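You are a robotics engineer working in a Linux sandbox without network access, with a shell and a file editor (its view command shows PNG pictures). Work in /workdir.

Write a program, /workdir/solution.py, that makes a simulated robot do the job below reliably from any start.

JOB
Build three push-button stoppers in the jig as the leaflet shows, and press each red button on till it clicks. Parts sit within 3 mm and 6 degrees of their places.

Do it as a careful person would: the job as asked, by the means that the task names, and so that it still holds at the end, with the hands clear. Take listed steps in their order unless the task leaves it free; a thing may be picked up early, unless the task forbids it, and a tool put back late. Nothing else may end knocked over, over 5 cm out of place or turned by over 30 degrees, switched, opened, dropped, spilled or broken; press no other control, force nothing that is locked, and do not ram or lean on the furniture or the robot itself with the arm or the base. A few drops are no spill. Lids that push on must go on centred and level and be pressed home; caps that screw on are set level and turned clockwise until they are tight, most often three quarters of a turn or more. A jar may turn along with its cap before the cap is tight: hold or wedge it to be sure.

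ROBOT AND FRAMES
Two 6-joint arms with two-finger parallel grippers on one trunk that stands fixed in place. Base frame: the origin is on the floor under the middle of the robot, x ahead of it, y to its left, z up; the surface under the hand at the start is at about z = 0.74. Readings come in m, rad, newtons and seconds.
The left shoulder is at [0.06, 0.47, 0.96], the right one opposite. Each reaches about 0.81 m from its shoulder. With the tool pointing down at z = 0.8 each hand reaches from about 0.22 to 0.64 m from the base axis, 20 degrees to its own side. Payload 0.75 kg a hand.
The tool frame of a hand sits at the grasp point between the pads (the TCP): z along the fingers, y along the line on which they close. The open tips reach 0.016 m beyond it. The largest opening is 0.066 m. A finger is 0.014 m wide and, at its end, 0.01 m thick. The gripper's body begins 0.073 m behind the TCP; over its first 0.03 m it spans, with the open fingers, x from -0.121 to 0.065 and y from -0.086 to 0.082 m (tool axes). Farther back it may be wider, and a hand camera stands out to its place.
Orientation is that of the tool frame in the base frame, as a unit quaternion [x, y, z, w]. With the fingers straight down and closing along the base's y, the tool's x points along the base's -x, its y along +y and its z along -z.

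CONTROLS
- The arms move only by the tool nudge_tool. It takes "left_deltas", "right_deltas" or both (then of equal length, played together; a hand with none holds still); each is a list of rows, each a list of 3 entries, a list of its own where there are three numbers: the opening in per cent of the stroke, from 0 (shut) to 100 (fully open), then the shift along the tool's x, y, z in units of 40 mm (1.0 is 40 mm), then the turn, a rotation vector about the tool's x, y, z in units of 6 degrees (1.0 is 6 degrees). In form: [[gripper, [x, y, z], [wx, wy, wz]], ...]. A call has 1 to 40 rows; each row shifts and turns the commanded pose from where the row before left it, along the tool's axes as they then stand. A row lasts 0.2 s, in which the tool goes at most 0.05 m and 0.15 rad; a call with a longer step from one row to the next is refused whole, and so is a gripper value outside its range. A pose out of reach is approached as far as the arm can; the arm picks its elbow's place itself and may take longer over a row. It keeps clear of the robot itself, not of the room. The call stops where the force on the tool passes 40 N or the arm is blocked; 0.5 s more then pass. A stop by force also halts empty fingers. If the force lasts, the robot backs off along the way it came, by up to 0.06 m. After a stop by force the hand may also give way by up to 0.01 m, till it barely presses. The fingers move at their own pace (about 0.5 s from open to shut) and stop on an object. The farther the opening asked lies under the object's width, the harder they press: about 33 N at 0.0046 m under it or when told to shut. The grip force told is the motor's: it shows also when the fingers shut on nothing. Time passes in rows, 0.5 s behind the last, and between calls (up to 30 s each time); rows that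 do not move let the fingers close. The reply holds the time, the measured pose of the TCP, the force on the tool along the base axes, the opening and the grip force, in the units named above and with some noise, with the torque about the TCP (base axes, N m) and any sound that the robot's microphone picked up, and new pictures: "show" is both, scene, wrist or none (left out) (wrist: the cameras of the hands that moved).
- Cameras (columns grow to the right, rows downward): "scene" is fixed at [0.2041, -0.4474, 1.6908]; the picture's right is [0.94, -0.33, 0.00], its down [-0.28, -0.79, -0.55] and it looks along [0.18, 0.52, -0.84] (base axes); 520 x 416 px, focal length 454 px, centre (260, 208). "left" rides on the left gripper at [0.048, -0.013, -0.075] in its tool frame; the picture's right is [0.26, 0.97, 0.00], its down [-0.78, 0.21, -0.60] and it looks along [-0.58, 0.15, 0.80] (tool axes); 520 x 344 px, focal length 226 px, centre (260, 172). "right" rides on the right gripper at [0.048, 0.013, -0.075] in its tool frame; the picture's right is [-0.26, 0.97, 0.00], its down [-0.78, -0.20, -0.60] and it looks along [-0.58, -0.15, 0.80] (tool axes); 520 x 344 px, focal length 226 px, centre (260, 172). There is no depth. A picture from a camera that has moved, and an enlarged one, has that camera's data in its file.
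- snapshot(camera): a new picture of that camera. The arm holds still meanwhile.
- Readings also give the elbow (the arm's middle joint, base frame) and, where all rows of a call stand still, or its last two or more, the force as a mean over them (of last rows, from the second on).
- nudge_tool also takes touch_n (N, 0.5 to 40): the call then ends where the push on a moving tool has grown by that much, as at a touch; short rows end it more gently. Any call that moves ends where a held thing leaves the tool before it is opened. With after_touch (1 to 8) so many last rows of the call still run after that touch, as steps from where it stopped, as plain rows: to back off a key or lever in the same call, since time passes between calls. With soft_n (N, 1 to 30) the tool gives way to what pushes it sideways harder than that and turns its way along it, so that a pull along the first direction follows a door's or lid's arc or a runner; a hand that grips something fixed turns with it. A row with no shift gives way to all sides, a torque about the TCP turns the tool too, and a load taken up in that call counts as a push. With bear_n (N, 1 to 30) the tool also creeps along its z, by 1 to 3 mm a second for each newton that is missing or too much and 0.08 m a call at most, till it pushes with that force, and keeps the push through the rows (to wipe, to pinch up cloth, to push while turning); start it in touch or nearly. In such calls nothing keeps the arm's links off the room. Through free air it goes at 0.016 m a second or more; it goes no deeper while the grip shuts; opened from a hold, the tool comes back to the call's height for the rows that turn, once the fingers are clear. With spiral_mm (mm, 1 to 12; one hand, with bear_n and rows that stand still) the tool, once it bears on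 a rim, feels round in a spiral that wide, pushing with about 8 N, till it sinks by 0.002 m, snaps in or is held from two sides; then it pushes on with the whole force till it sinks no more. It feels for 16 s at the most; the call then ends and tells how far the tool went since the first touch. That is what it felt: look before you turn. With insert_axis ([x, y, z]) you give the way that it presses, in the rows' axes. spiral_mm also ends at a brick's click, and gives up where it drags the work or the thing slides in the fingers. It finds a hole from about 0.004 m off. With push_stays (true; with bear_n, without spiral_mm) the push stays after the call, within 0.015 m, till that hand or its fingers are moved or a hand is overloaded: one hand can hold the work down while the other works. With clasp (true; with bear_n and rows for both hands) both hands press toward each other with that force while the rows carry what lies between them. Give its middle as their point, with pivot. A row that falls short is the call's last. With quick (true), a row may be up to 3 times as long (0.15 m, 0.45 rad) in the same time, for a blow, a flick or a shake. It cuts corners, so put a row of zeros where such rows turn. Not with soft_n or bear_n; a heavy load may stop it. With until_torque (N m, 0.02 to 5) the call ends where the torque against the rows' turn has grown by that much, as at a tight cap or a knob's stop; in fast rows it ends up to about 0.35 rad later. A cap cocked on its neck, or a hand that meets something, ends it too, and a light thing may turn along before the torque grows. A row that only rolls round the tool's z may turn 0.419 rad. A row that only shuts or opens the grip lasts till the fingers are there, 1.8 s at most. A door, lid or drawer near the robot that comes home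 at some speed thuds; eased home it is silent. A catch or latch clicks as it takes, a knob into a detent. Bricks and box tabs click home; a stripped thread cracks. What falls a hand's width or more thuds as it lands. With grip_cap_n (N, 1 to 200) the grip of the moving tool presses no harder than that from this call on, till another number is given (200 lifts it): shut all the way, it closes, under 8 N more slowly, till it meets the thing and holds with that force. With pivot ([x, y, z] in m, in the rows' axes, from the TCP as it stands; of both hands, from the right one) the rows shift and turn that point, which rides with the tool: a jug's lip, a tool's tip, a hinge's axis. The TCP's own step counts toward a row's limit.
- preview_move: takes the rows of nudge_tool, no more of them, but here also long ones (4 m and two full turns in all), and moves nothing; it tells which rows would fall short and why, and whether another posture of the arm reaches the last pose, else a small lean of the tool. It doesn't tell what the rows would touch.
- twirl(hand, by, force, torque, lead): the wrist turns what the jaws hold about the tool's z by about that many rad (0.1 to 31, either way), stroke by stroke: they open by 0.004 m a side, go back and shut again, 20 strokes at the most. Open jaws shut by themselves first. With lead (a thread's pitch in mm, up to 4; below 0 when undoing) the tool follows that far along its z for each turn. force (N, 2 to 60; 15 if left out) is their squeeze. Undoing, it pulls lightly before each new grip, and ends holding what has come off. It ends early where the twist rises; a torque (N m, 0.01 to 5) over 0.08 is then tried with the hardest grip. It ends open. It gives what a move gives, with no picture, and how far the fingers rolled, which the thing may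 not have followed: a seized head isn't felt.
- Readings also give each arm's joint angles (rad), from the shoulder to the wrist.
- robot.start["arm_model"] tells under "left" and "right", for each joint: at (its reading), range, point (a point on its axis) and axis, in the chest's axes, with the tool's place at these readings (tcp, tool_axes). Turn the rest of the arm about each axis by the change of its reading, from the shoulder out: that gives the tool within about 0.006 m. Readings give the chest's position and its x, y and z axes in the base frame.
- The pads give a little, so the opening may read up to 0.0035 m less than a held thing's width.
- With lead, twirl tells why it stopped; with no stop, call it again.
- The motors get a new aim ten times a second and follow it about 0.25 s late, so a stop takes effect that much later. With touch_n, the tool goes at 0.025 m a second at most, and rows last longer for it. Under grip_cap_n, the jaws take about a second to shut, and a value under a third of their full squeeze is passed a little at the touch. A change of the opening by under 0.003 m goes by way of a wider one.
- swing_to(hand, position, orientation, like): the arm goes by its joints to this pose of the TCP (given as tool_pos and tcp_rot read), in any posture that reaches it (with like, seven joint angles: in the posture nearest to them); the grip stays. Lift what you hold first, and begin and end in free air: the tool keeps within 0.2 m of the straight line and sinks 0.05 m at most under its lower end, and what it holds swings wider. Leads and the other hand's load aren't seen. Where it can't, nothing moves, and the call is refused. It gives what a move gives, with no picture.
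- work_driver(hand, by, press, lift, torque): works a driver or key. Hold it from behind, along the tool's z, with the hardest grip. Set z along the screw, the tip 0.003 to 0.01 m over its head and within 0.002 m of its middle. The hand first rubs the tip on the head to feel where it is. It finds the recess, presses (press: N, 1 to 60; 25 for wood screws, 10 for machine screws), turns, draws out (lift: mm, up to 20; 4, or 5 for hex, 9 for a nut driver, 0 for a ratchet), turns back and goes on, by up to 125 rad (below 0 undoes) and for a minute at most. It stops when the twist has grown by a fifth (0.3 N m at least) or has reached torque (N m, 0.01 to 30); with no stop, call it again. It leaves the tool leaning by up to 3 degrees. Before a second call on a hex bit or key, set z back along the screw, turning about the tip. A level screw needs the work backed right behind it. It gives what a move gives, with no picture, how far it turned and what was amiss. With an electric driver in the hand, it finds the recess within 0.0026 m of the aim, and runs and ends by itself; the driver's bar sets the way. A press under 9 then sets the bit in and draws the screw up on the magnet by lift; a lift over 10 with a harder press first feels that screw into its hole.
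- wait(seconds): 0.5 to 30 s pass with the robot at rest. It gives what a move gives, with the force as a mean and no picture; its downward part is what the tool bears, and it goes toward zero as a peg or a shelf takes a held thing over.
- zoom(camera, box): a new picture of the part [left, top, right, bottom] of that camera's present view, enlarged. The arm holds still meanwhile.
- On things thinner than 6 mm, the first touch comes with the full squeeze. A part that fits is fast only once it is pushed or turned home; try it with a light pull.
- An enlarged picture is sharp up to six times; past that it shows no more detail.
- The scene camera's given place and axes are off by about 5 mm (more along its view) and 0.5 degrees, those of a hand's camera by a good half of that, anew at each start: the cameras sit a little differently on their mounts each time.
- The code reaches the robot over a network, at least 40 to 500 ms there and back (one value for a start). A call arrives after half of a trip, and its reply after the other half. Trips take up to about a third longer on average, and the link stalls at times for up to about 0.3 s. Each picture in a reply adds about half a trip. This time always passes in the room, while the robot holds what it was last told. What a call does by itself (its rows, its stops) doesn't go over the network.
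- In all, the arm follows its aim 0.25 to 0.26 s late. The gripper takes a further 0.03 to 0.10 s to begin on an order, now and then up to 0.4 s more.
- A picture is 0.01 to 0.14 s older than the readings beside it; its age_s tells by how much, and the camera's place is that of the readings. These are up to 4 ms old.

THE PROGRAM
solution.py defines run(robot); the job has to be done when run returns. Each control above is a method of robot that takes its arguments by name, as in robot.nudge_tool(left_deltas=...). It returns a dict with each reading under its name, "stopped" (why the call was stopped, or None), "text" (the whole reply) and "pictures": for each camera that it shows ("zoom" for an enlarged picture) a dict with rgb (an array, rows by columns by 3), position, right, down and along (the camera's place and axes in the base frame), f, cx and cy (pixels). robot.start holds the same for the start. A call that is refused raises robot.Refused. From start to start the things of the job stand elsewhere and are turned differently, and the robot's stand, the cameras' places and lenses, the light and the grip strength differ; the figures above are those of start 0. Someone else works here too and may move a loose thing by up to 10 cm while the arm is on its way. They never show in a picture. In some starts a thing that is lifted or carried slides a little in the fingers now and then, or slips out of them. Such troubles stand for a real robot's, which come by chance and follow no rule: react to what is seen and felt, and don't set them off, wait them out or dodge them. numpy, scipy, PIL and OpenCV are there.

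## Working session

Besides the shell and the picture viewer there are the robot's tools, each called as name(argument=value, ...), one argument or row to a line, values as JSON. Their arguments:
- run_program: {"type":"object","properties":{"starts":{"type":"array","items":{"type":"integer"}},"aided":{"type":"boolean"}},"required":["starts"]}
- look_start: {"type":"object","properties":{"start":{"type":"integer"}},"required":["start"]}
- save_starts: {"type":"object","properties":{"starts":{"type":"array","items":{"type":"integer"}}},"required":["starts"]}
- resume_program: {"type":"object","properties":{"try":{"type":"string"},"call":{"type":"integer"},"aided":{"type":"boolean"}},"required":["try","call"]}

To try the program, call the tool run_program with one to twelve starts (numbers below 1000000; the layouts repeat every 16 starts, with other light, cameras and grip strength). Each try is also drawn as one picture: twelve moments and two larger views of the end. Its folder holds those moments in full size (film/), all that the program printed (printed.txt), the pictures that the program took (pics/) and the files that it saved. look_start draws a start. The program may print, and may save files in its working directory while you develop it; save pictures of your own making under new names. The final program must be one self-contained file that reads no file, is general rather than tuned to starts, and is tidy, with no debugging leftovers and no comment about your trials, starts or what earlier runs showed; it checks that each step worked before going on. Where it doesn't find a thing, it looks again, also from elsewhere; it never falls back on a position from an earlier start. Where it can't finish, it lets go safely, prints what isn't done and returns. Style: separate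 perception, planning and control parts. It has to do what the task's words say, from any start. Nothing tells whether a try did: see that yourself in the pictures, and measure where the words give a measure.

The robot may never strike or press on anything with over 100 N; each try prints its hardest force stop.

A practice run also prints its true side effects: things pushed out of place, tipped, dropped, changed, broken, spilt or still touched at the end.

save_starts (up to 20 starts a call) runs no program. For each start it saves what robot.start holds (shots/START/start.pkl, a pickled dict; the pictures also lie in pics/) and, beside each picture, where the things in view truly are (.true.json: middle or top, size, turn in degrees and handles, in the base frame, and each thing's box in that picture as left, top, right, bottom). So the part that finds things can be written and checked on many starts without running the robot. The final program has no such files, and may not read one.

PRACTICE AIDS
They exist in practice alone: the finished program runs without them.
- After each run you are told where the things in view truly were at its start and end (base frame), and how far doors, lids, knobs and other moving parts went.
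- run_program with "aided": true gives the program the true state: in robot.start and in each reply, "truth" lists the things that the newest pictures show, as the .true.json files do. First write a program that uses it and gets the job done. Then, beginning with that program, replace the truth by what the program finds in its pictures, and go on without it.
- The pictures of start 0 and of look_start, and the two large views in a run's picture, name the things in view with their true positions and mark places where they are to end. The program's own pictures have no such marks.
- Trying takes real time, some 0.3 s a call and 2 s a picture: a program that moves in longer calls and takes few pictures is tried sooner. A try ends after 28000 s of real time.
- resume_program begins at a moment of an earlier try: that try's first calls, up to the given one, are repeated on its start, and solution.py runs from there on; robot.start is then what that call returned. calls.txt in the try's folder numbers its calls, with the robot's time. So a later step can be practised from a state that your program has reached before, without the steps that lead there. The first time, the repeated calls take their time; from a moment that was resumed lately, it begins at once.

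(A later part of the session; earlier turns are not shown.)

```bash
cd /workdir && cat src/40_planning.py src/50_control.py
```

```text
# ======================================================================================
# Planning
# ======================================================================================

TILTS = np.array([0, 5, -5, 10, -10, 15, -15, 20, 24, 28, 32, 36, 42, 48]) * DEG
YAWS = np.arange(-90, 91, 15) * DEG
PAD_MIDDLE, PAD_HALF, PAD_THICK = 2 * MM, 7 * MM, 10 * MM
CARRY_HEIGHT = 82 * MM                      # clears the finished stoppers
SPARE_OPENING = 16 * MM
RELAY_COST = 8


def hand_axes(yaw, tilt):
    """Fingers down, closing across the heading yaw, and leaning toward it by tilt."""
    return turn(yaw * UP) @ turn([0, -tilt, 0]) @ np.diag([-1.0, 1.0, -1.0])


def heading(calibration, place):
    offset = place - calibration.shoulder
    return np.arctan2(offset[1], offset[0])


def grasp_pose(kind, foot, yaw, tilt):
    """The pose of a hand that grips an upright part standing at foot."""
    axes, lean = hand_axes(yaw, tilt), np.sin(tilt)
    crossing = FINGERTIP + [PAD_MIDDLE + 6 * MM * lean, 0, 0]       # where the part's axis leaves the pads
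    rise = (PAD_HALF - 6 * MM * abs(lean)) * abs(lean)              # of that point over their lowest corner
    return Pose(foot + (kind.grip + rise) * UP - axes @ crossing, axes)


def backed_off(pose, height):
    """The pose drawn back along the fingers until their tips are at this height."""
    fingers = pose.axes[:, 2]
    return pose.moved(fingers * (height - pose.out(FINGERTIP)[2]) / fingers[2])


def approach_opening(kind):
    return min(kind.width + SPARE_OPENING, FULL_OPENING)


def hand_hull(opening):
    """Points on the outside of the fingers and on the underside of the gripper's body."""
    ends = [[(x, side * (opening / 2 + y), z) for x in np.linspace(far, near, 4) for y in (0, thick / 2, thick)
             for side in (-1, 1)]
            for z, far, near, thick in np.array([(16, -7, 11, 10), (-4, -7, 13, 11), (-62, -17, 24, 38)]) * MM]
    body = [(x, y, -73) for x, y in product(np.linspace(-121, 65, 12), np.linspace(-86, 86, 11))
            if abs(x) < 40 or abs(y) < 40]
    return np.vstack([*np.linspace(ends[0], ends[1], 3), *np.linspace(ends[1], ends[2], 6), np.array(body) * MM])


def strain(calibration, pose):
    """How awkward a pose is for the arm: 0 at ease, infinite out of reach."""
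    if not 0.2 < np.linalg.norm(calibration.chain.wrist(calibration.base.inverse() @ pose)) < 0.602:
        return np.inf
    q = calibration.joints(pose)
    if q[SHOULDER] > 1.18 or q[PITCH] < 0.3 or abs(q[FOREARM]) > 1.2 or abs(q[ROLL]) > 2.6:
        return np.inf
    return 1.5 * ramp(q[ELBOW], 0.8, 0.42) ** 2 + ramp(q[PITCH], 0.5, 0.3) ** 2 + q[FOREARM] ** 2


def within_reach(calibration, pose):
    """The pose, drawn toward a comfortable distance from the shoulder as far as is needed."""
    outward = (pose.place - calibration.shoulder) * [1, 1, 0]
    for share in np.linspace(0, 1, 20):
        drawn = pose.moved(share * (0.35 * unit(outward) - outward))
        if strain(calibration, drawn) < 1:
            return drawn
    raise Setback("a pose is out of reach")


def lookout(calibration, place, height, yaw, tilt):
    """A pose in reach from which the camera sees a place ahead of the fingertips; yaw is from its heading."""
    pose = Pose(place, hand_axes(heading(calibration, place) + yaw, tilt))
    return within_reach(calibration, backed_off(pose, height))


def parking(calibration):
    """High up and to the side, out of the other arm's way."""
    outward = np.sign(calibration.chain.points[SHOULDER][1]) * 10 * DEG
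    place = calibration.shoulder + turn(outward * UP) @ [0.24, 0, 0.03]
    return Pose(place, hand_axes(outward, -20 * DEG))


@dataclass(frozen=True)
class Transfer:
    """One arm takes a part to a stack, or without one to a spot where the other arm can take over."""
    cost: float
    side: str
    part: Part
    pick: Pose
    put: Pose
    spot: np.ndarray
    stack: Stack = None


class Planner:
    """Chooses the next transfer for the table as it now stands."""

    def __init__(self, calibrations, parts, stacks):
        self.calibrations, self.parts, self.stacks = calibrations, parts, stacks
        self.known = {}

    def room(self, side, points, beside):
        """How far points stay from the robot's own base and from every thing but the one they are beside."""
        things = np.array([(*part.place[:2], part.kind.shape.radius, part.kind.shape.height)
                           for part in self.parts if part is not beside]
                          + [(*stack.nest[:2], NEST.radius, stack.height)
                             for stack in self.stacks if stack is not beside])
        across = np.linalg.norm(points[:, None, :2] - things[:, :2], axis=2) - things[:, 2]
        plate = np.max(np.c_[np.abs(points[:, :2]) - PLATE, points[:, 2] - 8 * MM], axis=1)
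        slab = np.max(self.calibrations[side].base.into(points)[:, ::2] - BASE_CORNER, axis=1)
        return min(np.maximum(across, points[:, None, 2] - things[:, 3]).min(), plate.min(), slab.min())

    def grasp(self, side, kind, foot, tilt, beside):
        """The cost and the pose of the best way to hold a part at foot with this tilt."""
        key = side, tuple(foot), tilt, id(beside)
            calibration, hull, options = self.calibrations[side], hand_hull(approach_opening(kind)), []
            for yaw in YAWS:
                pose = grasp_pose(kind, foot, heading(calibration, foot) + yaw, tilt)
                room = self.room(side, pose.out(hull), beside)
                if room > 0:
                    options.append(((tilt / 0.35) ** 2 + 0.3 * yaw ** 2 + 6 * ramp(room, 12 * MM, 0) ** 2, pose))
            best = np.inf, None
            for cost, pose in sorted(options, key=lambda option: option[0]):
                if cost < best[0]:
                    cost += strain(calibration, pose)
                if cost < best[0]:
                    cost += strain(calibration, pose.moved((CARRY_HEIGHT - foot[2]) * UP))
                best = min(best, (cost, pose), key=lambda option: option[0])
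            self.known[key] = best

    def transfer(self, side, part, spot, stack=None):
        """The cheapest way for this arm to take a part to a spot; the part keeps its tilt in the hand."""
        best = Transfer(np.inf, side, part, None, None, spot, stack)
        for tilt in TILTS:
            if 2 * (tilt / 0.35) ** 2 < best.cost:
                put_cost, put = self.grasp(side, part.kind, spot, tilt, stack or part)
                pick_cost, pick = self.grasp(side, part.kind, part.place, tilt, part)
                if pick_cost + put_cost < best.cost:
                    best = replace(best, cost=pick_cost + put_cost, pick=pick, put=put)
        return best

    def direct(self, part, stack):
        spot = stack.place + part.kind.release * UP
        return min((self.transfer(side, part, spot, stack) for side in SIDES), key=lambda way: way.cost)

    def free_spots(self, part):
        """Spots with room for a part and the fingers, those easiest for both arms first."""
        shoulders = np.array([calibration.shoulder for calibration in self.calibrations.values()])
        spots = [np.array([x, y, 0]) for x, y in product(np.arange(-0.1, 0.2, 0.015), np.arange(-0.3, 0.3, 0.015))]
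        spots = [spot for spot in spots if self.room(SIDES[0], spot[None], part) > part.kind.shape.radius + 12 * MM]
        return sorted(spots, key=lambda spot: np.linalg.norm(shoulders - spot, axis=1).max())

    def relay(self, part, stack):
        """The first half of a way by both arms."""
        ways = []
        for spot, (first, second) in product(self.free_spots(part)[:36:3], (SIDES, SIDES[::-1])):
            way = self.transfer(first, part, spot)
            if way.cost < np.inf:
                onward = self.transfer(second, Part(part.kind, spot), stack.place + part.kind.release * UP, stack)
                ways.append(replace(way, cost=way.cost + onward.cost))
        return min(ways, key=lambda way: way.cost, default=None)

    def next_transfer(self, kind):
        parts = [part for part in self.parts if part.kind is kind]
        stacks = [stack for stack in self.stacks if kind not in stack.kinds]
        if not parts:
            raise Setback(f"no loose {kind.name} was found")
        count = min(len(parts), len(stacks))
        plan = min(([self.direct(part, stack) for part, stack in zip(some, order)]
                    for some in combinations(parts, count) for order in permutations(stacks, count)),
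                   key=lambda ways: sum(min(way.cost, RELAY_COST) for way in ways))
        way = min(plan, key=lambda way: way.cost)
        if way.cost > RELAY_COST:
            relay = self.relay(way.part, way.stack)
            way = relay if relay and relay.cost + RELAY_COST / 2 < way.cost else way
        if way.cost == np.inf:
            raise Setback(f"no arm can get at a {kind.name}")
        return way


# ======================================================================================
# Control
# ======================================================================================

GRIP_FORCE = 28                             # newtons
SLACK = np.array([1, 5, 5, 10, 10, 10]) / 1000          # joints nearer than this to their goal get a lesser push


def percent(opening):
    return float(min(100, 100 * opening / FULL_OPENING))


class Arm:
    """Drives one arm to true poses in the jig frame, making up for its soft joints."""

    def __init__(self, robot, side):
        self.robot, self.side = robot, side
        self.calibration = Calibration.as_told(robot.start, side)
        self.chain = self.calibration.chain
        self.grip, self.clicked = 100.0, False
        self.listen(robot.start)
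        self.aim = self.q                   # the commanded joint angles

    def listen(self, reply):
        self.q, self.opening = self.chain.read(reply), reply[self.side + "_grip_width"]
        self.clicked |= "snap" in (reply.get("heard") or "")
        if reply.get("stopped"):
            self.aim = self.q
            raise Setback(f"the {self.side} arm {reply['stopped']}")

    def order(self, control, **arguments):
        try:
            self.listen(control(**arguments))
        except self.robot.Refused as refusal:
            raise Setback(f"the {self.side} arm refused a move: {refusal}") from None

    def holds(self, kind):
        return self.grip == 0 and -5 * MM < self.opening - kind.width < 1.5 * MM

    @property
    def pose(self):
        return self.calibration.tool(self.q)

    def above(self, pose):
        return self.pose.place[2] - pose.place[2]

    def sag(self, q):
        """How far each joint hangs from its command under the arm's weight."""
        tool, points, lines = self.chain.unfold(q)
        levers = -np.cross(lines, points[PITCH] + 0.1 * tool.axes[:, 2] - points)[:, 2]
        return np.array([0, 0.0415, 0.034, 0.05, 0.055, 0]) * levers

    def friction(self, q):
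        """How far each joint stays behind a command that drags it."""
        return np.array([0.005, 0.58 * abs(self.sag(q)[SHOULDER]), 0.0075, 0.002, 0.002, 0.004])

    def play(self, poses, **options):
        """Sends the commanded pose through these poses, one row each."""
        poses, rows = [self.chain.forward(self.aim)] + poses, []
        for before, after in zip(poses, poses[1:]):
            step = before.inverse() @ after
            rows.append([self.grip, (step.place / (40 * MM)).tolist(),
                         (turn_between(np.eye(3), step.axes) / (6 * DEG)).tolist()])
        for first in range(0, len(rows), 40):
            self.order(self.robot.nudge_tool, **{self.side + "_deltas": rows[first:first + 40]}, **options)

    def send(self, aim, rows=None):
        """Moves the command to these joint angles, the tool in a straight line, easing in and out."""
        start, end = self.chain.forward(self.aim), self.chain.forward(aim)
        rows = rows or 2 + int(max(np.linalg.norm(end.place - start.place) / (25 * MM),
                                   np.abs(aim - self.aim)[[WAIST, FOREARM, PITCH, ROLL]].sum() / 0.08))
        shares = (1 - np.cos(np.linspace(0, np.pi, rows + 1)[1:])) / 2
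        self.play([Pose(start.place + share * (end.place - start.place),
                        self.chain.forward(self.aim + share * (aim - self.aim)).axes) for share in shares])
        self.aim = aim

    def anchor(self):
        """Sets the command outright: rows only add to it, and the robot may have reset it."""
        pose = self.chain.forward(self.aim)
        self.order(self.robot.swing_to, hand=self.side, position=pose.place.tolist(),
                   orientation=Rotation.from_matrix(pose.axes).as_quat().tolist(),
                   like=np.insert(self.aim, 2, 0).tolist())

    def command(self, pose, goal):
        """The joint command that brings the tool to a pose while friction drags against its way to a goal."""
        q, way = self.calibration.joints(pose), self.calibration.joints(goal) - self.q
        return q - self.sag(q) + self.friction(q) * np.clip(way / SLACK, -1, 1)

    def move(self, pose, rows=None):
        self.send(self.command(pose, pose), rows)

    def plunge(self, pose):
        """Lines up over a pose and goes down to it in one stroke, which runs truer than small steps."""
        self.send(self.command(pose.moved(self.above(pose) * UP), pose), rows=2)
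        self.move(pose, rows=4 + int(self.above(pose) / (20 * MM)))

    def lower(self, pose, stride=16 * MM):
        """Goes on down to a pose by strides, and no farther than one stride into anything it meets."""
        drop = self.above(pose)
        for left in np.linspace(drop, 0, 1 + max(0, int(np.ceil((drop - 2 * MM) / stride))))[1:]:
            self.move(pose.moved(left * UP), rows=3)
            if self.above(pose) > left + 4 * MM:
                return

    def withdraw(self, height):
        """Draws the hand back along its fingers until their tips are at least this high."""
        if self.pose.out(FINGERTIP)[2] < height:
            self.move(backed_off(self.pose, height))

    def come_clear(self):
        """Lets go of whatever is between the fingers, where it stands, and lifts the hand clear."""
        if self.grip == 0:
            self.open(self.opening + 8 * MM)
        self.withdraw(CARRY_HEIGHT)
        self.open(FULL_OPENING)
        self.anchor()

    def ease(self, rows, **options):
        """Takes the push off the joints, so that the hand neither creeps on nor drops when it lets go."""
        aim = self.q - self.sag(self.q)
        self.play([self.chain.forward(aim)] * rows, **options)
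        self.aim = aim

    def open(self, opening):
        if self.grip == 0:
            self.ease(2)
        self.grip = percent(opening)
        self.play([self.chain.forward(self.aim)] * 3)

    def shut(self):
        self.grip = 0.0
        self.ease(7, grip_cap_n=GRIP_FORCE)

    def shoot(self, point=None, radius=None):
        """The camera's whole picture, or an enlarged one of what lies within a radius of a point."""
        if point is None:
            reply = self.robot.snapshot(camera=self.side)
        else:
            whole = self.robot.start["pictures"][self.side]
            size, local = np.array(whole["rgb"].shape[1::-1]), (self.pose @ self.calibration.eye).into(point)
            half = size / 2 * min(1, 2 * radius * whole["f"] / local[2] / size[1])
            centre = np.clip(whole["f"] * local[:2] / local[2] + size / 2, half, size - half)
            reply = self.robot.zoom(camera=self.side, box=np.r_[centre - half, centre + half].round().tolist())
        return Shot(next(iter(reply["pictures"].values())), self.q, self.opening)

    def view(self, point=None, radius=None):
        return View(self.shoot(point, radius), self.calibration)
```

```bash
cd /workdir && cat src/55_handling.py src/60_job.py
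```

```text
STROKE = 26 * MM                            # shorter strokes are thrown off by the joints' friction
BUTTON_LEAD = 0.9 * MM                      # toward the shoulder, since the arm gives way outward as it presses

# Where to try next when a part lands on the edge of its hole or on the stem's tip.
PECKS = [np.zeros(3)] * 2 + [turn(angle * DEG * UP) @ [radius * MM, 0, 0]
                             for radius, angles in ((1.8, (0, 180, 90, 270)), (3.3, (30, 210, 150, 330, 90, 270)))
                             for angle in angles]


class Handling:
    """Carries out one transfer, and checks each of its steps."""

    def __init__(self, arm, way):
        self.arm, self.way, self.kind = arm, way, way.part.kind
        self.held = None                    # the part's pose in the tool frame

    def carry_out(self):
        """Tells whether the part was found to be home. If it has not arrived at all, that is a setback."""
        self.arm.clicked = False
        taken = self.pick()
        try:
            self.arm.move(taken.moved(CARRY_HEIGHT * UP), rows=7)
            self.put()
        except Setback:
            if self.arm.holds(self.kind):
                self.put_back()
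                raise
            if not self.way.stack:
                raise
        self.arm.withdraw(CARRY_HEIGHT)
        return not self.way.stack or self.settle()

    # ---- taking up ---------------------------------------------------------------

    def pick(self):
        """Finds the part anew from close by and grips it. Gives the pose of the hand."""
        arm, kind, part = self.arm, self.kind, self.way.part
        arm.grip = percent(approach_opening(kind))
        arm.move(backed_off(self.way.pick, CARRY_HEIGHT))
        arm.anchor()
        place = locate(arm.view(part.place + kind.shape.height / 2 * UP, 55 * MM), kind, part.place)
        if place is None or np.linalg.norm(place - part.place) > 12 * MM:
            raise Setback(f"a {kind.name} is not where it was")
        pose = self.way.pick.moved(place - part.place)
        self.grasp(pose, place)
        return pose

    def grasp(self, pose, foot):
        """Comes down to a pose around the part, which stands at foot, and grips it."""
        arm, kind = self.arm, self.kind
        arm.grip = percent(approach_opening(kind))
        arm.move(pose.moved(max(kind.shape.height + 6 * MM - kind.grip, STROKE) * UP))
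        arm.plunge(pose)
        if arm.above(pose) > 4 * MM:
            raise Setback(f"the fingers landed on something beside a {kind.name}")
        arm.shut()
        self.held = Pose(arm.pose.into(foot) * [1, 0, 1], turn([0, np.arctan2(*arm.pose.axes[2, ::2]), 0]))
        self.check_hold((MM, 0.7 * MM))

    def check_hold(self, doubt=(0.5 * MM, 2 * MM)):
        """Makes sure that the part is in the fingers, and sees where: it may have slid."""
        arm, shape = self.arm, self.kind.shape
        if not arm.holds(self.kind):
            raise Setback(f"there is no {self.kind.name} in the fingers")
        view = arm.view((arm.pose @ self.held).out(shape.height / 2 * UP),
                        max(shape.radius, shape.height / 2) + 14 * MM)
        fit = in_hand(view, self.kind, self.held, doubt)
        if fit.support > 0.45:
            self.held = fit.pose

    def lean(self):
        """Which way, and by what sine, the part leans when it is held over its place."""
        return (self.way.put @ self.held).axes[:, 2] * [1, 1, 0]

    def check_upright(self):
        if self.way.stack and np.linalg.norm(self.lean()) > np.sin(8 * DEG):
            raise Setback(f"a {self.kind.name} has turned in the fingers")

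    # ---- setting down ------------------------------------------------------------

    def over(self, place, height):
        """The pose of the hand that has the part's foot over a place at this height."""
        axes = self.way.put.axes
        return Pose(np.r_[place[:2], height] - axes @ self.held.place, axes)

    def lowest(self):
        """The height for letting go: as planned, unless the fingers would then be much lower than planned."""
        return max(self.way.spot[2], self.way.put.out(self.held.place)[2] - 3 * MM)

    def entered(self):
        """Whether the part is past the point where it could have missed its place."""
        mark = max(self.kind.entry - 4.5 * MM, self.kind.seat + 4.5 * MM) if self.way.stack else 12 * MM
        return self.arm.clicked or self.arm.pose.out(self.held.place)[2] < mark

    def enter(self):
        """Brings the part down until it goes in, trying around its place. Tells where it went in."""
        arm, stack = self.arm, self.way.stack
        depth = self.kind.entry - 9 * MM if stack else 0
        lead = BUTTON_LEAD * unit(arm.calibration.shoulder - self.way.spot) * (self.kind is BUTTON)
        for peck in PECKS:
            place = (stack.place if stack else self.way.spot) + lead + peck
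            arm.move(self.over(place, CARRY_HEIGHT + 4 * MM))
            arm.anchor()
            self.check_hold()
            self.check_upright()
            lean = self.lean()
            arm.plunge(self.over(place, max(depth, self.lowest())))
            self.check_hold()
            tipped = self.lean() - lean
            if stack and self.kind in (SEAL, BUTTON) and np.linalg.norm(tipped) > np.sin(5 * DEG):
                stack.place = stack.place - MM * unit(tipped)       # the stem tips a part away from itself
            if self.entered():
                self.check_upright()
                return place
        raise Setback(f"a {self.kind.name} does not go into its place")

    def put(self):
        place = self.way.spot if self.entered() else self.enter()
        if not self.arm.clicked:
            self.arm.lower(self.over(place, self.lowest()))
        self.arm.open(self.kind.width + (8 if self.kind is BODY else 5) * MM)

    def put_back(self):
        """Sets the part down where it came from."""
        self.arm.move(self.over(self.arm.pose.out(self.held.place), CARRY_HEIGHT + 4 * MM))
        self.way = replace(self.way, put=self.way.pick, spot=self.way.part.place, stack=None)
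        self.put()

    # ---- seeing it home ----------------------------------------------------------

    def settle(self):
        """Presses a button on, or takes hold of a part anew, until it is home. Tells whether it is."""
        kind, stack = self.kind, self.way.stack
        for tries_left in (2, 1, 0):
            pose = self.inspect()
            if kind is BUTTON and not self.arm.clicked:
                self.press()
                pose = self.inspect()
            if kind is VALVE:
                stack.place = (stack.nest + pose.out(VALVE.shape.height * UP) * [1, 1, 0]) / 2
            if self.arm.clicked if kind is BUTTON else seated(kind, pose, stack):
                return True
            if tries_left:
                self.reseat(pose.place)
        return False

    def reseat(self, foot):
        try:
            self.grasp(self.way.put.moved(foot - self.way.spot), foot)
            self.put()
        except Setback as setback:
            print(f"Could not set a {self.kind.name} right, as {setback}.")
        self.arm.come_clear()

    def inspect(self):
        """The pose of the part in its stack, seen from a second side if need be."""
        arm, stack = self.arm, self.way.stack
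        arm.grip = percent(FULL_OPENING)
        for pose in (within_reach(arm.calibration, backed_off(self.way.put, 115 * MM)),
                     lookout(arm.calibration, stack.nest + 30 * MM * UP, 125 * MM, 60 * DEG, 0)):
            arm.move(pose)
            arm.anchor()
            found = in_stack(arm.view(stack.nest + 40 * MM * UP, 45 * MM), self.kind, stack)
            if found:
                return found
        raise Setback(f"no {self.kind.name} has arrived in the nest")

    def press(self):
        """Presses the button with the shut fingers' lowest corner, harder each time, until it clicks."""
        arm, axes = self.arm, self.way.put.axes
        corner = FINGERTIP + [PAD_MIDDLE + PAD_HALF * np.clip(-axes[2, 0] / 0.1, -1, 1), 0, 0]
        top = Pose(self.way.stack.place + (BUTTON.seat + BUTTON.shape.height) * UP - axes @ corner, axes)
        arm.shut()
        arm.move(top.moved(STROKE * UP))
        for depth in np.array([5, 11, 19, 28]) * MM:
            if not arm.clicked:
                arm.move(top.moved(-depth * UP), rows=4)
        arm.move(top.moved(STROKE * UP))


SETBACKS = 12                               # after so many the job is given up


class Assembly:
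    """The job: learns where things are, then fills the three nests part by part."""

    def __init__(self, robot):
        self.arms = {side: Arm(robot, side) for side in SIDES}
        self.stacks = [Stack(nest, nest) for nest in NESTS]
        self.parts, self.doubts, self.busy, self.sweeps = [], [], None, 0

    # ---- getting about -----------------------------------------------------------

    def take_arm(self, side):
        """The arm of this side, with the other one out of its way."""
        if self.busy not in (None, self.arms[side]):
            self.busy.move(parking(self.busy.calibration))
        self.busy = self.arms[side]
        return self.busy

    def nearer_side(self, place):
        return min(SIDES, key=lambda side: np.linalg.norm(self.arms[side].calibration.shoulder - place))

    # ---- learning where things are -----------------------------------------------

    def calibrate(self, side):
        """Finds the jig with this arm's camera, and from its nests how the arm truly stands."""
        arm, outward = self.take_arm(side), 1 if side == "left" else -1
        told = arm.calibration
        for x, y in ((0.39, 0.12), (0.39, 0.24), (0.33, 0), (0.45, 0.12), (0.27, 0.12), (0.51, 0.2)):
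            arm.calibration = told
            arm.move(within_reach(told, Pose(np.array([x, outward * y, 0.22]),
                                             hand_axes(-outward * 75 * DEG, -15 * DEG))))
            fingers = replace(arm.shoot(arm.pose.out(FINGERTIP), 34 * MM), opening=FULL_OPENING)
            sightings = sight_fingers(fingers, told)
            if not sightings:
                continue
            arm.calibration, shot = calibrate(told, sightings), arm.shoot()
            score, jig = find_jig(View(shot, arm.calibration))
            if score > 1:
                arm.calibration = arm.calibration.about(jig)
                if self.study_nests(arm, sightings + sight_nests(shot, arm.calibration, 8 * MM)):
                    return
        raise Setback("the jig was not found")

    def study_nests(self, arm, sightings):
        """Refines a calibration by close views from several sides. Tells whether all nests bore it out."""
        arm.calibration, shots = calibrate(arm.calibration, sightings), []
        near = 1 if arm.side == "left" else -1
        for y, height, yaw, tilt in ((0.03, 0.15, -45, -10), (0.08, 0.1, 30, 0), (0.08, 0.09, -70, 5),
                                     (0, 0.1, 0, 20), (0.04, 0.1, 80, 0), (0, 0.14, -40, 10)):
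            arm.move(lookout(arm.calibration, np.array([0, near * y, 0]), height, -near * yaw * DEG, tilt * DEG))
            shots.append(arm.shoot())
            sightings += sight_nests(shots[-1], arm.calibration, 14 * MM)
            arm.calibration = calibrate(arm.calibration, sightings)
        sightings = [sighting for sighting in sightings if sighting.q is None]
        sightings += sum((sight_nests(shot, arm.calibration, 3 * MM) for shot in shots), [])
        arm.calibration = calibrate(arm.calibration, sightings)
        borne_out = [sighting.point for sighting in sightings if np.linalg.norm(sighting.miss(arm.calibration)) < 4]
        return all(sum(np.allclose(point, nest) for point in borne_out) >= 2 for nest in NESTS)

    def sweep(self):
        """Views that cover the whole bench, each time from other directions."""
        views, swing = [], (0, 50, -50, 25, -25)[self.sweeps % 5] * DEG
        self.sweeps += 1
        places = [np.array([x, y, 0]) for row, y in enumerate(np.linspace(-0.36, 0.42, 7))
                  for x in (-0.06, 0.16)[::(-1) ** row]]
        for side in sorted(SIDES, key=lambda side: self.arms[side] is not self.busy):
            arm = self.take_arm(side)
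            for place in places:
                if self.nearer_side(place) == side:
                    yaw = heading(arm.calibration, place) + swing
                    arm.move(within_reach(arm.calibration, Pose(place + 0.21 * UP, hand_axes(yaw, -18 * DEG))))
                    views.append(arm.view())
        return views

    def look_closely(self, kind, place):
        arm = self.take_arm(self.nearer_side(place))
        tilt = 24 * DEG * ramp(np.linalg.norm((arm.calibration.shoulder - place)[:2]), 0.55, 0.65)
        arm.move(lookout(arm.calibration, place, 100 * MM, 0, tilt))
        return locate(arm.view(place + kind.shape.height / 2 * UP, 55 * MM), kind, place)

    def survey(self):
        """Lists the loose parts. Doubtful ones get a close look, and missing ones another sweep."""
        views = []
        for _ in range(2):
            views += self.sweep()
            self.parts = []
            for score, kind, place in find_parts(views, *BENCH):
                if self.unfound(kind) and self.has_room(kind, place) and score > 0.15:
                    if score < 0.45 or kind.shape.coiled:           # a spring's shadow looks much like the spring
                        place = self.look_closely(kind, place)
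                    if place is not None and self.has_room(kind, place):
                        self.parts.append(Part(kind, place))
            if not any(self.unfound(kind) for kind in KINDS):
                return

    def has_room(self, kind, place):
        return all(np.linalg.norm(part.place - place) > part.kind.shape.radius + kind.shape.radius
                   for part in self.parts)

    def unfound(self, kind):
        return sum(kind not in stack.kinds for stack in self.stacks) - sum(part.kind is kind for part in self.parts)

    # ---- the job -----------------------------------------------------------------

    def advance(self, kind):
        """Takes one part of this kind to its stack, or to where the other arm can reach it."""
        calibrations = {side: arm.calibration for side, arm in self.arms.items()}
        way = Planner(calibrations, self.parts, self.stacks).next_transfer(kind)
        confirmed = Handling(self.take_arm(way.side), way).carry_out()
        if not way.stack:
            way.part.place = way.spot
            return
        self.parts.remove(way.part)
        way.stack.kinds.append(kind)
        if not confirmed:
            self.doubts.append(f"a {kind.name} is in its nest, but was not found to be home")

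    def build(self):
        for arm in self.arms.values():
            arm.anchor()
            arm.move(parking(arm.calibration))
        for side in SIDES:
            self.calibrate(side)
        setbacks, surveyed = 0, False
        for kind in KINDS:
            while not all(kind in stack.kinds for stack in self.stacks):
                try:
                    if not surveyed:
                        self.survey()
                        surveyed = True
                    self.advance(kind)
                except Setback as setback:
                    setbacks, surveyed = setbacks + 1, False
                    if setbacks > SETBACKS:
                        raise
                    print(f"Looking again, as {setback}.")
                    self.busy.come_clear()

    def retire(self):
        """Leaves the hands empty and clear of the work."""
        if self.busy:
            self.busy.come_clear()
            self.busy.move(parking(self.busy.calibration))

    def undone(self):
        missing = [(kind.name, sum(kind not in stack.kinds for stack in self.stacks)) for kind in KINDS]
        return [f"{count} of the 3 stoppers have no {name}" for name, count in missing if count] + self.doubts


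def run(robot):
    assembly = Assembly(robot)
    for stage in (assembly.build, assembly.retire):
        try:
            stage()
        except Setback as setback:
            print(f"Stopped, as {setback}.")
    undone = assembly.undone()
    print("Not done: " + "; ".join(undone) + "." if undone else "All three stoppers are built and clicked.")
```

```bash
cd /workdir && cat dev/knock.py tmp/main_lying.py dev/shim.py dev/lib.py; cat tmp/y2.py tmp/y4.py
```

```text
def lay_down(A, part, rng):
    P = Planner({s: a.calibration for s, a in A.arms.items()}, A.parts, A.stacks); opts = []
    for side in SIDES:
        c = A.arms[side].calibration
        for t0, t1 in ((0, 55), (-15, 45), (20, -32), (28, -28), (-25, 35)):
            cost, pick = P.grasp(side, SPRING, part.place, t0 * DEG, part)
            for _ in range(25):
                spot = part.place + np.r_[rng.uniform(-.06, .06, 2), 0]
                axes = hand_axes(heading(c, spot) + rng.uniform(-1.6, 1.6), t1 * DEG)
                put = Pose(spot + .012 * UP - axes @ FINGERTIP, axes)
                if cost < 20 and np.all(np.abs(spot[:2] - BENCH.mean(0)) < np.ptp(BENCH, axis=0) / 2 - .03) and P.room(side, put.out(hand_hull(.032)), part) > .006 and P.room(side, spot[None], part) > .025 and strain(c, put) + strain(c, backed_off(put, CARRY_HEIGHT)) < 4:
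                    opts.append((side, pick, put, spot))
    if not opts: return
    side, pick, put, spot = opts[rng.integers(len(opts))]; arm = A.take_arm(side)
    H = Handling(arm, Transfer(0, side, part, pick, put, spot))
    taken = H.pick(); arm.move(taken.moved(CARRY_HEIGHT * UP), rows=7); arm.move(put.moved(.08 * UP)); arm.anchor(); arm.plunge(put); arm.open(.03); arm.come_clear(); part.place = spot


def knock(A, rng):
    for arm in A.arms.values():
        arm.anchor(); arm.move(parking(arm.calibration))
    for side in SIDES: A.calibrate(side)
    A.survey()
    for part in [p for p in A.parts if p.kind is SPRING]:
        try: lay_down(A, part, rng)
        except Setback as e: print('knock', e); A.busy.come_clear()
def main(rb):
    A = Assembly(rb); rng = np.random.default_rng(int(rb.start['left_tool_pos'][0] * 1e4))
    knock(A, rng)
    A.sweep()
    T = [t for t in rb.snapshot(camera='scene')['truth'] if 'spring' in t['name']]
    print([(t['centre'], t['tilt']) for t in T])
    for t in T:
        c = A.arms['right'].calibration; place = c.base.out(np.array(t['centre'])) * [1, 1, 0]
        for _ in range(2):
            try: A.look_closely(SPRING, place + np.r_[rng.uniform(-.012, .012, 2), 0])
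            except Setback as e: print(e)
        arm = A.busy
        for tilt in (-28, 45):
            for yaw in rng.uniform(-1.5, 1.5, 6):
                pose = backed_off(Pose(place, hand_axes(heading(arm.calibration, place) + yaw, tilt * DEG)), CARRY_HEIGHT)
                if strain(arm.calibration, pose) < 3:
                    arm.grip = 50.0; arm.move(pose); locate(arm.view(place + .008 * UP, .055), SPRING, place); break
        arm.grip = 100.0
    A.sweep()
    A.retire()


# ------------------------------ development shim ------------------------------
import pickle as _pk, time as _tm, traceback as _tb
np.set_printoptions(precision=1, suppress=True, linewidth=200)
_EV = []
class _Log:
    def __init__(s, robot):
        s.r=robot; s.start=robot.start; s.Refused=robot.Refused; s.items=[('start',{},s.strip(robot.start))]
    def strip(s,r):
        d={k:v for k,v in r.items() if k!='pictures'}
        d['pictures']={c:{k:v for k,v in p.items() if k!='rgb'} for c,p in (r.get('pictures') or {}).items()}
        return d
    def __getattr__(s,n):
        def f(**kw):
            r=getattr(s.r,n)(**kw); s.items.append((n,kw,s.strip(r)))
            for p in (r.get('pictures') or {}).values(): p['call']=len(s.items)-1
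            return r
        return f
def _plain(x):
    if isinstance(x,Pose): return ('Pose',x.place,x.axes)
    if isinstance(x,Kind): return ('Kind',x.name)
    if isinstance(x,Shot): return ('Shot',x.picture.get('call'),x.q,x.opening)
    if isinstance(x,View): return ('View',_plain(x.shot),x._cal.chain.side,x._cal.values)
    if isinstance(x,Calibration): return ('Cal',x.chain.side,x.values)
    if isinstance(x,Arm): return ('Arm',x.side,x.q,x.aim,x.calibration.values)
    if isinstance(x,Assembly): return None
    if isinstance(x,Handling): return ['H',_plain(x.way),_plain(x.held)]
    if isinstance(x,Planner) or callable(x): return None
    if hasattr(x,'__dataclass_fields__'): return (type(x).__name__,{k:_plain(getattr(x,k)) for k in x.__dataclass_fields__})
    if isinstance(x,(list,tuple)): return [_plain(v) for v in x]
    return x
_vi=View.__init__
def _vinit(s,shot,cal): s._cal=cal; _vi(s,shot,cal)
View.__init__=_vinit
def _spy(f,name):
    def g(*a,**k):
        e=dict(name=name,call=len(_RB.items),args=_plain(a),kw={x:_plain(v) for x,v in k.items()}); _EV.append(e)
        try: r=f(*a,**k); e['out']=_plain(r); return r
        except Exception as x: e['err']=repr(x); raise
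        finally: e['end']=len(_RB.items)
    return g
for _n in _SPIED_F:
    if _n in globals(): globals()[_n]=_spy(globals()[_n],_n)
for _c,_n in _SPIED_M:
    if hasattr(globals()[_c],_n): setattr(globals()[_c],_n,_spy(getattr(globals()[_c],_n),_n))
_run=run
def run(robot):
    global _RB
    _RB=_Log(robot); t=_tm.time()
    try: (globals().get('main') or _run)(_RB)
    except Exception: print(_tb.format_exc()[-900:])
    finally:
        _pk.dump(_RB.items,open('log.pkl','wb')); _pk.dump(_EV,open('events.pkl','wb')); print('calls',len(_RB.items),'real',round(_tm.time()-t),'cpu',round(_tm.process_time()))
"""offline helpers: the solution's sources + logged runs"""
import sys,glob,pickle,time,json,os
sys.path[:0]=['/workdir','/workdir/dev']
for f in sorted(glob.glob('/workdir/src/[0-9]*.py')): exec(compile(open(f).read(),f,'exec'))
from ld import load, rgb
from mont import mont
np.set_printoptions(precision=2,suppress=True,linewidth=200)
def shots(run):
    L=load(run); st=L[0][2]; cal={s:Calibration.as_told(st,s) for s in SIDES}; out=[]; last=st; truth={}
    for n,kw,r in L:
        if 'left_tool_pos' in r: last=r
        if n in('zoom','snapshot') and kw['camera'] in SIDES:
            s=kw['camera']; p=list(r['pictures'].values())[0]
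            if 'file' not in p: continue
            p['rgb']=rgb(p); p['truth']=r.get('truth'); out.append((s,n,Shot(p,cal[s].chain.read(last),last[s+'_grip_width'])))
    return cal,out
def draw(view,pts,s=1,col=(255,0,255),im=None,mask=False):
    if im is None:
        im=np.uint8(view.rgb*.7+(76*(1-view.clear[...,None])*[1,0,1] if mask else view.rgb*.3))[...,::-1].copy()
        if s!=1: im=cv2.resize(im,None,fx=s,fy=s,interpolation=cv2.INTER_CUBIC)
    for u in (view.pixels(np.reshape(pts,(-1,3)))+.5)*s-.5:
        if abs(u).max()<5000: cv2.circle(im,(int(u[0]*16),int(u[1]*16)),8,col,-1,cv2.LINE_AA,4)
    return im
NAMES={'stopper valve':VALVE,'valve seal':SEAL,'stopper body':BODY,'button spring':SPRING,'push button':BUTTON}
def truths(S):
    T={}
    for s,n,sh in S:
        for t in sh.picture['truth'] or []:
            if t['name'] in NAMES: T[(t['name'],tuple(t['centre']))]=(NAMES[t['name']],np.array(t['centre']))
    return list(T.values())
def quickcal(cal,S,side):
    T=[sh for s,n,sh in S if s==side and n=='snapshot']; G=sight_fingers([sh for s,n,sh in S if s==side and n=='zoom'][0],cal[side]); c=calibrate(cal[side],G)
    J=[find_jig(View(sh,c)) for sh in T]; k=int(np.argmax([a for a,p in J])); b=J[k][1].inverse(); v=c.values.copy(); v[:3]=b.place; v[3:6]=turn_between(np.eye(3),b.axes); c=replace(c,values=v)
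    c=calibrate(c,G+sight_nests(T[k],c,.008))
    for r in (.012,.005):
        N=sum((sight_nests(sh,c,r) for sh in T),[]); c=calibrate(c,G+N)
    return c,T,N
class SceneView(View):
    def __init__(s,p):
        s.eye=Pose(np.array(p['position'])-.74*UP,Rotation.from_matrix(np.array([p[k] for k in('right','down','along')]).T).as_matrix()); s.focal=p['f']; s.centre=np.array([p['cx'],p['cy']])-.5
        s.rgb=np.float32(p['rgb']); s.tone=cv2.GaussianBlur(16*np.sqrt(s.rgb+8),(0,0),.6); s.clear=np.ones(s.rgb.shape[:2],np.float32)
KN={k.name:k for k in KINDS}
class Run:
    def __init__(s,run):
        s.dir=run; s.L=load(run); s.E=pickle.load(open(run+'/events.pkl','rb')); s.cal={x:Calibration.as_told(s.L[0][2],x) if 'rgb' in s.L[0][2]['pictures'].get(x,{}) or True else None for x in SIDES}
    def un(s,x):
        if isinstance(x,tuple) and len(x) and isinstance(x[0],str):
            t=x[0]
            if t=='Pose': return Pose(x[1],x[2])
            if t=='Kind': return KN[x[1]]
            if t=='Shot':
                p=dict(next(iter(s.L[x[1]][2]['pictures'].values()))); p['rgb']=rgb(p); p['call']=x[1]; p['truth']=s.L[x[1]][2].get('truth'); return Shot(p,x[2],x[3])
            if t=='Cal': return replace(s.cal[x[1]],values=x[2])
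            if t=='View': v=View(s.un(x[1]),replace(s.cal[x[2]],values=x[3])); v.cal=replace(s.cal[x[2]],values=x[3]); return v
            if t=='Arm': return x
            return globals()[t](**{k:s.un(v) for k,v in x[1].items()})
        if isinstance(x,list): return [s.un(v) for v in x]
        return x
    def ev(s,name): return [e for e in s.E if e['name']==name]
    def clock(s,c):
        while 'clock' not in s.L[min(c,len(s.L)-1)][2]: c-=1
        return s.L[min(c,len(s.L)-1)][2]['clock']
    def track(s,e,within):
        """positions of the steered point during event e"""
        o=[]
        for x in s.ev('steer'):
            if within['call']<=x['call']<within['end']:
                a=x['args'][0]; c=replace(s.cal[a[1]],values=a[4]); A=Arm.__new__(Arm); A.calibration=c; A.chain=c.chain; A.q=a[2]; A.aim=a[3]; p=c.tool(a[2]).out(x['args'][1]); o.append(np.r_[(p-x['args'][2])[:2],p[2],A.pressure(),x['args'][3]]*1e3)
        return np.array(o)
def shown(v,shape,pose,size=(520,344)):
    return cv2.resize(draw(v,pose.out(outline(shape,pose.into(v.eye.place))[:,::2]),col=(0,255,0)),size)
def _jig(s):
    c=s.un(s.ev('calibrate')[-1]['out']); p=c.base.inverse().place
    return np.array([.39+.05*round((p[0]-.39)/.05),.04+.05*round((p[1]-.04)/.05),.74])
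def _truth(s,call,kind):
    """[(foot x,y,z in the jig frame, tilt)] as told with that call"""
    if not hasattr(s,'J'): s.J=_jig(s)
    return [(np.r_[t['centre'][:2],t['foot_top_z'][0]]-s.J,t['tilt']) for t in s.L[call][2].get('truth') or [] if NAMES.get(t['name']) is kind]
Run.truth=_truth
exec(open('dev/lib.py').read())
def refit(view,part,reach):
    doubt=[reach,reach,.1*MM] if part.fallen is None else [.1*MM,reach,reach]
    f=fit_shape(view,part.kind.shape,part.pose,doubt+[.005]*3,reach)
    return f.support*(f.seen>.6),replace(part,place=part.place+f.pose.place-part.pose.place)
def both(view,near):
    up=refit(view,refit(view,Part(SPRING,near),30*MM)[1],3*MM)
    ly=max((refit(view,Part(SPRING,near,h*DEG),30*MM) for h in range(0,180,20)),key=lambda x:x[0])[1]
    ly=max((refit(view,replace(ly,fallen=ly.fallen+h*DEG),3*MM) for h in range(-15,16,5)),key=lambda x:x[0])
    return up,ly
rows=[];ims=[]
for run in sys.argv[1:]:
    R=Run(run); LC=[(e['call'],e['end']) for e in R.ev('look_closely')]
    for e in R.ev('locate'):
        if e['args'][1][1]!='spring': continue
        a=R.un(e['args']); v=a[0]; c=v.shot.picture['call']; R.truth(c,SPRING)
        T=[(np.array(t['centre'])-R.J,t['tilt']) for t in R.L[c][2].get('truth') or [] if 'spring' in t['name']]
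        t=min(T,key=lambda t:np.linalg.norm(t[0]-a[2])) if T else (np.ones(3),0)
        state='none' if np.linalg.norm((t[0]-a[2])[:2])>.035 else 'lying' if t[1]>45 else 'up'
        t0=time.time(); up,ly=both(v,a[2]); el=np.degrees(np.arcsin(unit(v.eye.place-a[2])[2]))
        close=any(x<=c<=y for x,y in LC)
        best=up if state=='up' else ly
        rows.append((state,close,el,up[0],ly[0],np.linalg.norm((best[1].place-t[0])[:2])*1e3,time.time()-t0))
        if state=='lying':
            im=draw(v,ly[1].pose.out(outline(SPRING.shape,ly[1].pose.into(v.eye.place))[:,2]),col=(0,255,0)); u=v.pixels(t[0]); ims.append(cv2.getRectSubPix(im,(150,150),tuple(map(float,u))))
for st in('up','lying','none'):
    for close in(True,False):
        r=np.array([x[2:] for x in rows if x[0]==st and x[1]==close])
        if not len(r): continue
        print(st,'close' if close else 'pick',len(r),'up',np.percentile(r[:,1],[0,10,50,100]),'ly',np.percentile(r[:,2],[0,10,50,100]),'up-ly',np.percentile(r[:,1]-r[:,2],[0,10,50,90,100]),'err',np.percentile(r[:,3],[50,90,100]),'t',r[:,4].mean().round(1))
        if st!='none': print('   wrong/near (el,up,ly):',[tuple(x[:3].round(2).tolist()) for x in r if (x[1]-x[2])*(1 if st=='up' else -1)<.08])
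ims=ims[:60]; ims+=[ims[0]*0]*(-len(ims)%10)
cv2.imwrite('tmp/a.png',np.vstack([np.hstack(ims[i:i+10]) for i in range(0,len(ims),10)]))
src=open('tmp/y2.py').read(); exec(src[:src.index('rows=[]')])
def feats(view,part):
    pose=part.pose; arcs=outline(SPRING.shape,pose.into(view.eye.place)); scale=view.scale(part.place)
    wires=view.pixels(pose.out(arcs))[:,::2]; edges=cv2.GaussianBlur(edge_field(view.tone,7),(0,0),.35*MM*scale)
    e=sample(edges,wires); v=.5*e[...,0]+(e[...,1:]*doubled(normals(wires))).sum(-1); z=arcs[:,2,2]/.021
    sh=sample(view.clear,wires,cv2.BORDER_CONSTANT); v=(v*sh).mean(1); st=(e[...,0]*sh).mean(1)
    bands=[(z>=a)&(z<=b) for a,b in((0,.34),(.34,.66),(.66,1))]
    return [np.median(v),min(v[b].mean() for b in bands if b.any()),np.percentile(st,25),min(st[b].mean() for b in bands if b.any()),np.percentile(v,25)]
D={}
for run in sys.argv[1:]:
    R=Run(run)
    for e in R.ev('locate'):
        a=R.un(e['args']); v=a[0]; c=v.shot.picture['call']; R.truth(c,SPRING)
        T=[(np.array(t['centre'])-R.J,t['tilt']) for t in R.L[c][2].get('truth') or [] if 'spring' in t['name']]
        for near in [a[2]]+([a[2]+[.04,.04,0]] if a[1] is SPRING else []):
            for k,x in enumerate(both(v,near)):
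                if x[0]<=0: continue
                d=[(np.linalg.norm((t-x[1].place)[:2]),tl) for t,tl in T] or [(1,0)]; d,tl=min(d)
                lab='neg' if d>.025 else 'pos' if d<.006 and (tl>45)==k else 'other'
                D.setdefault((k,lab),[]).append([x[0]]+feats(v,x[1]))
pickle.dump(D,open('tmp/y4.pkl','wb'))
for k in sorted(D): print(k,len(D[k]),'\n',np.percentile(D[k],[0,2,10,50] if k[1]=='pos' else [50,90,98,100],axis=0).T.round(2).tolist())
```

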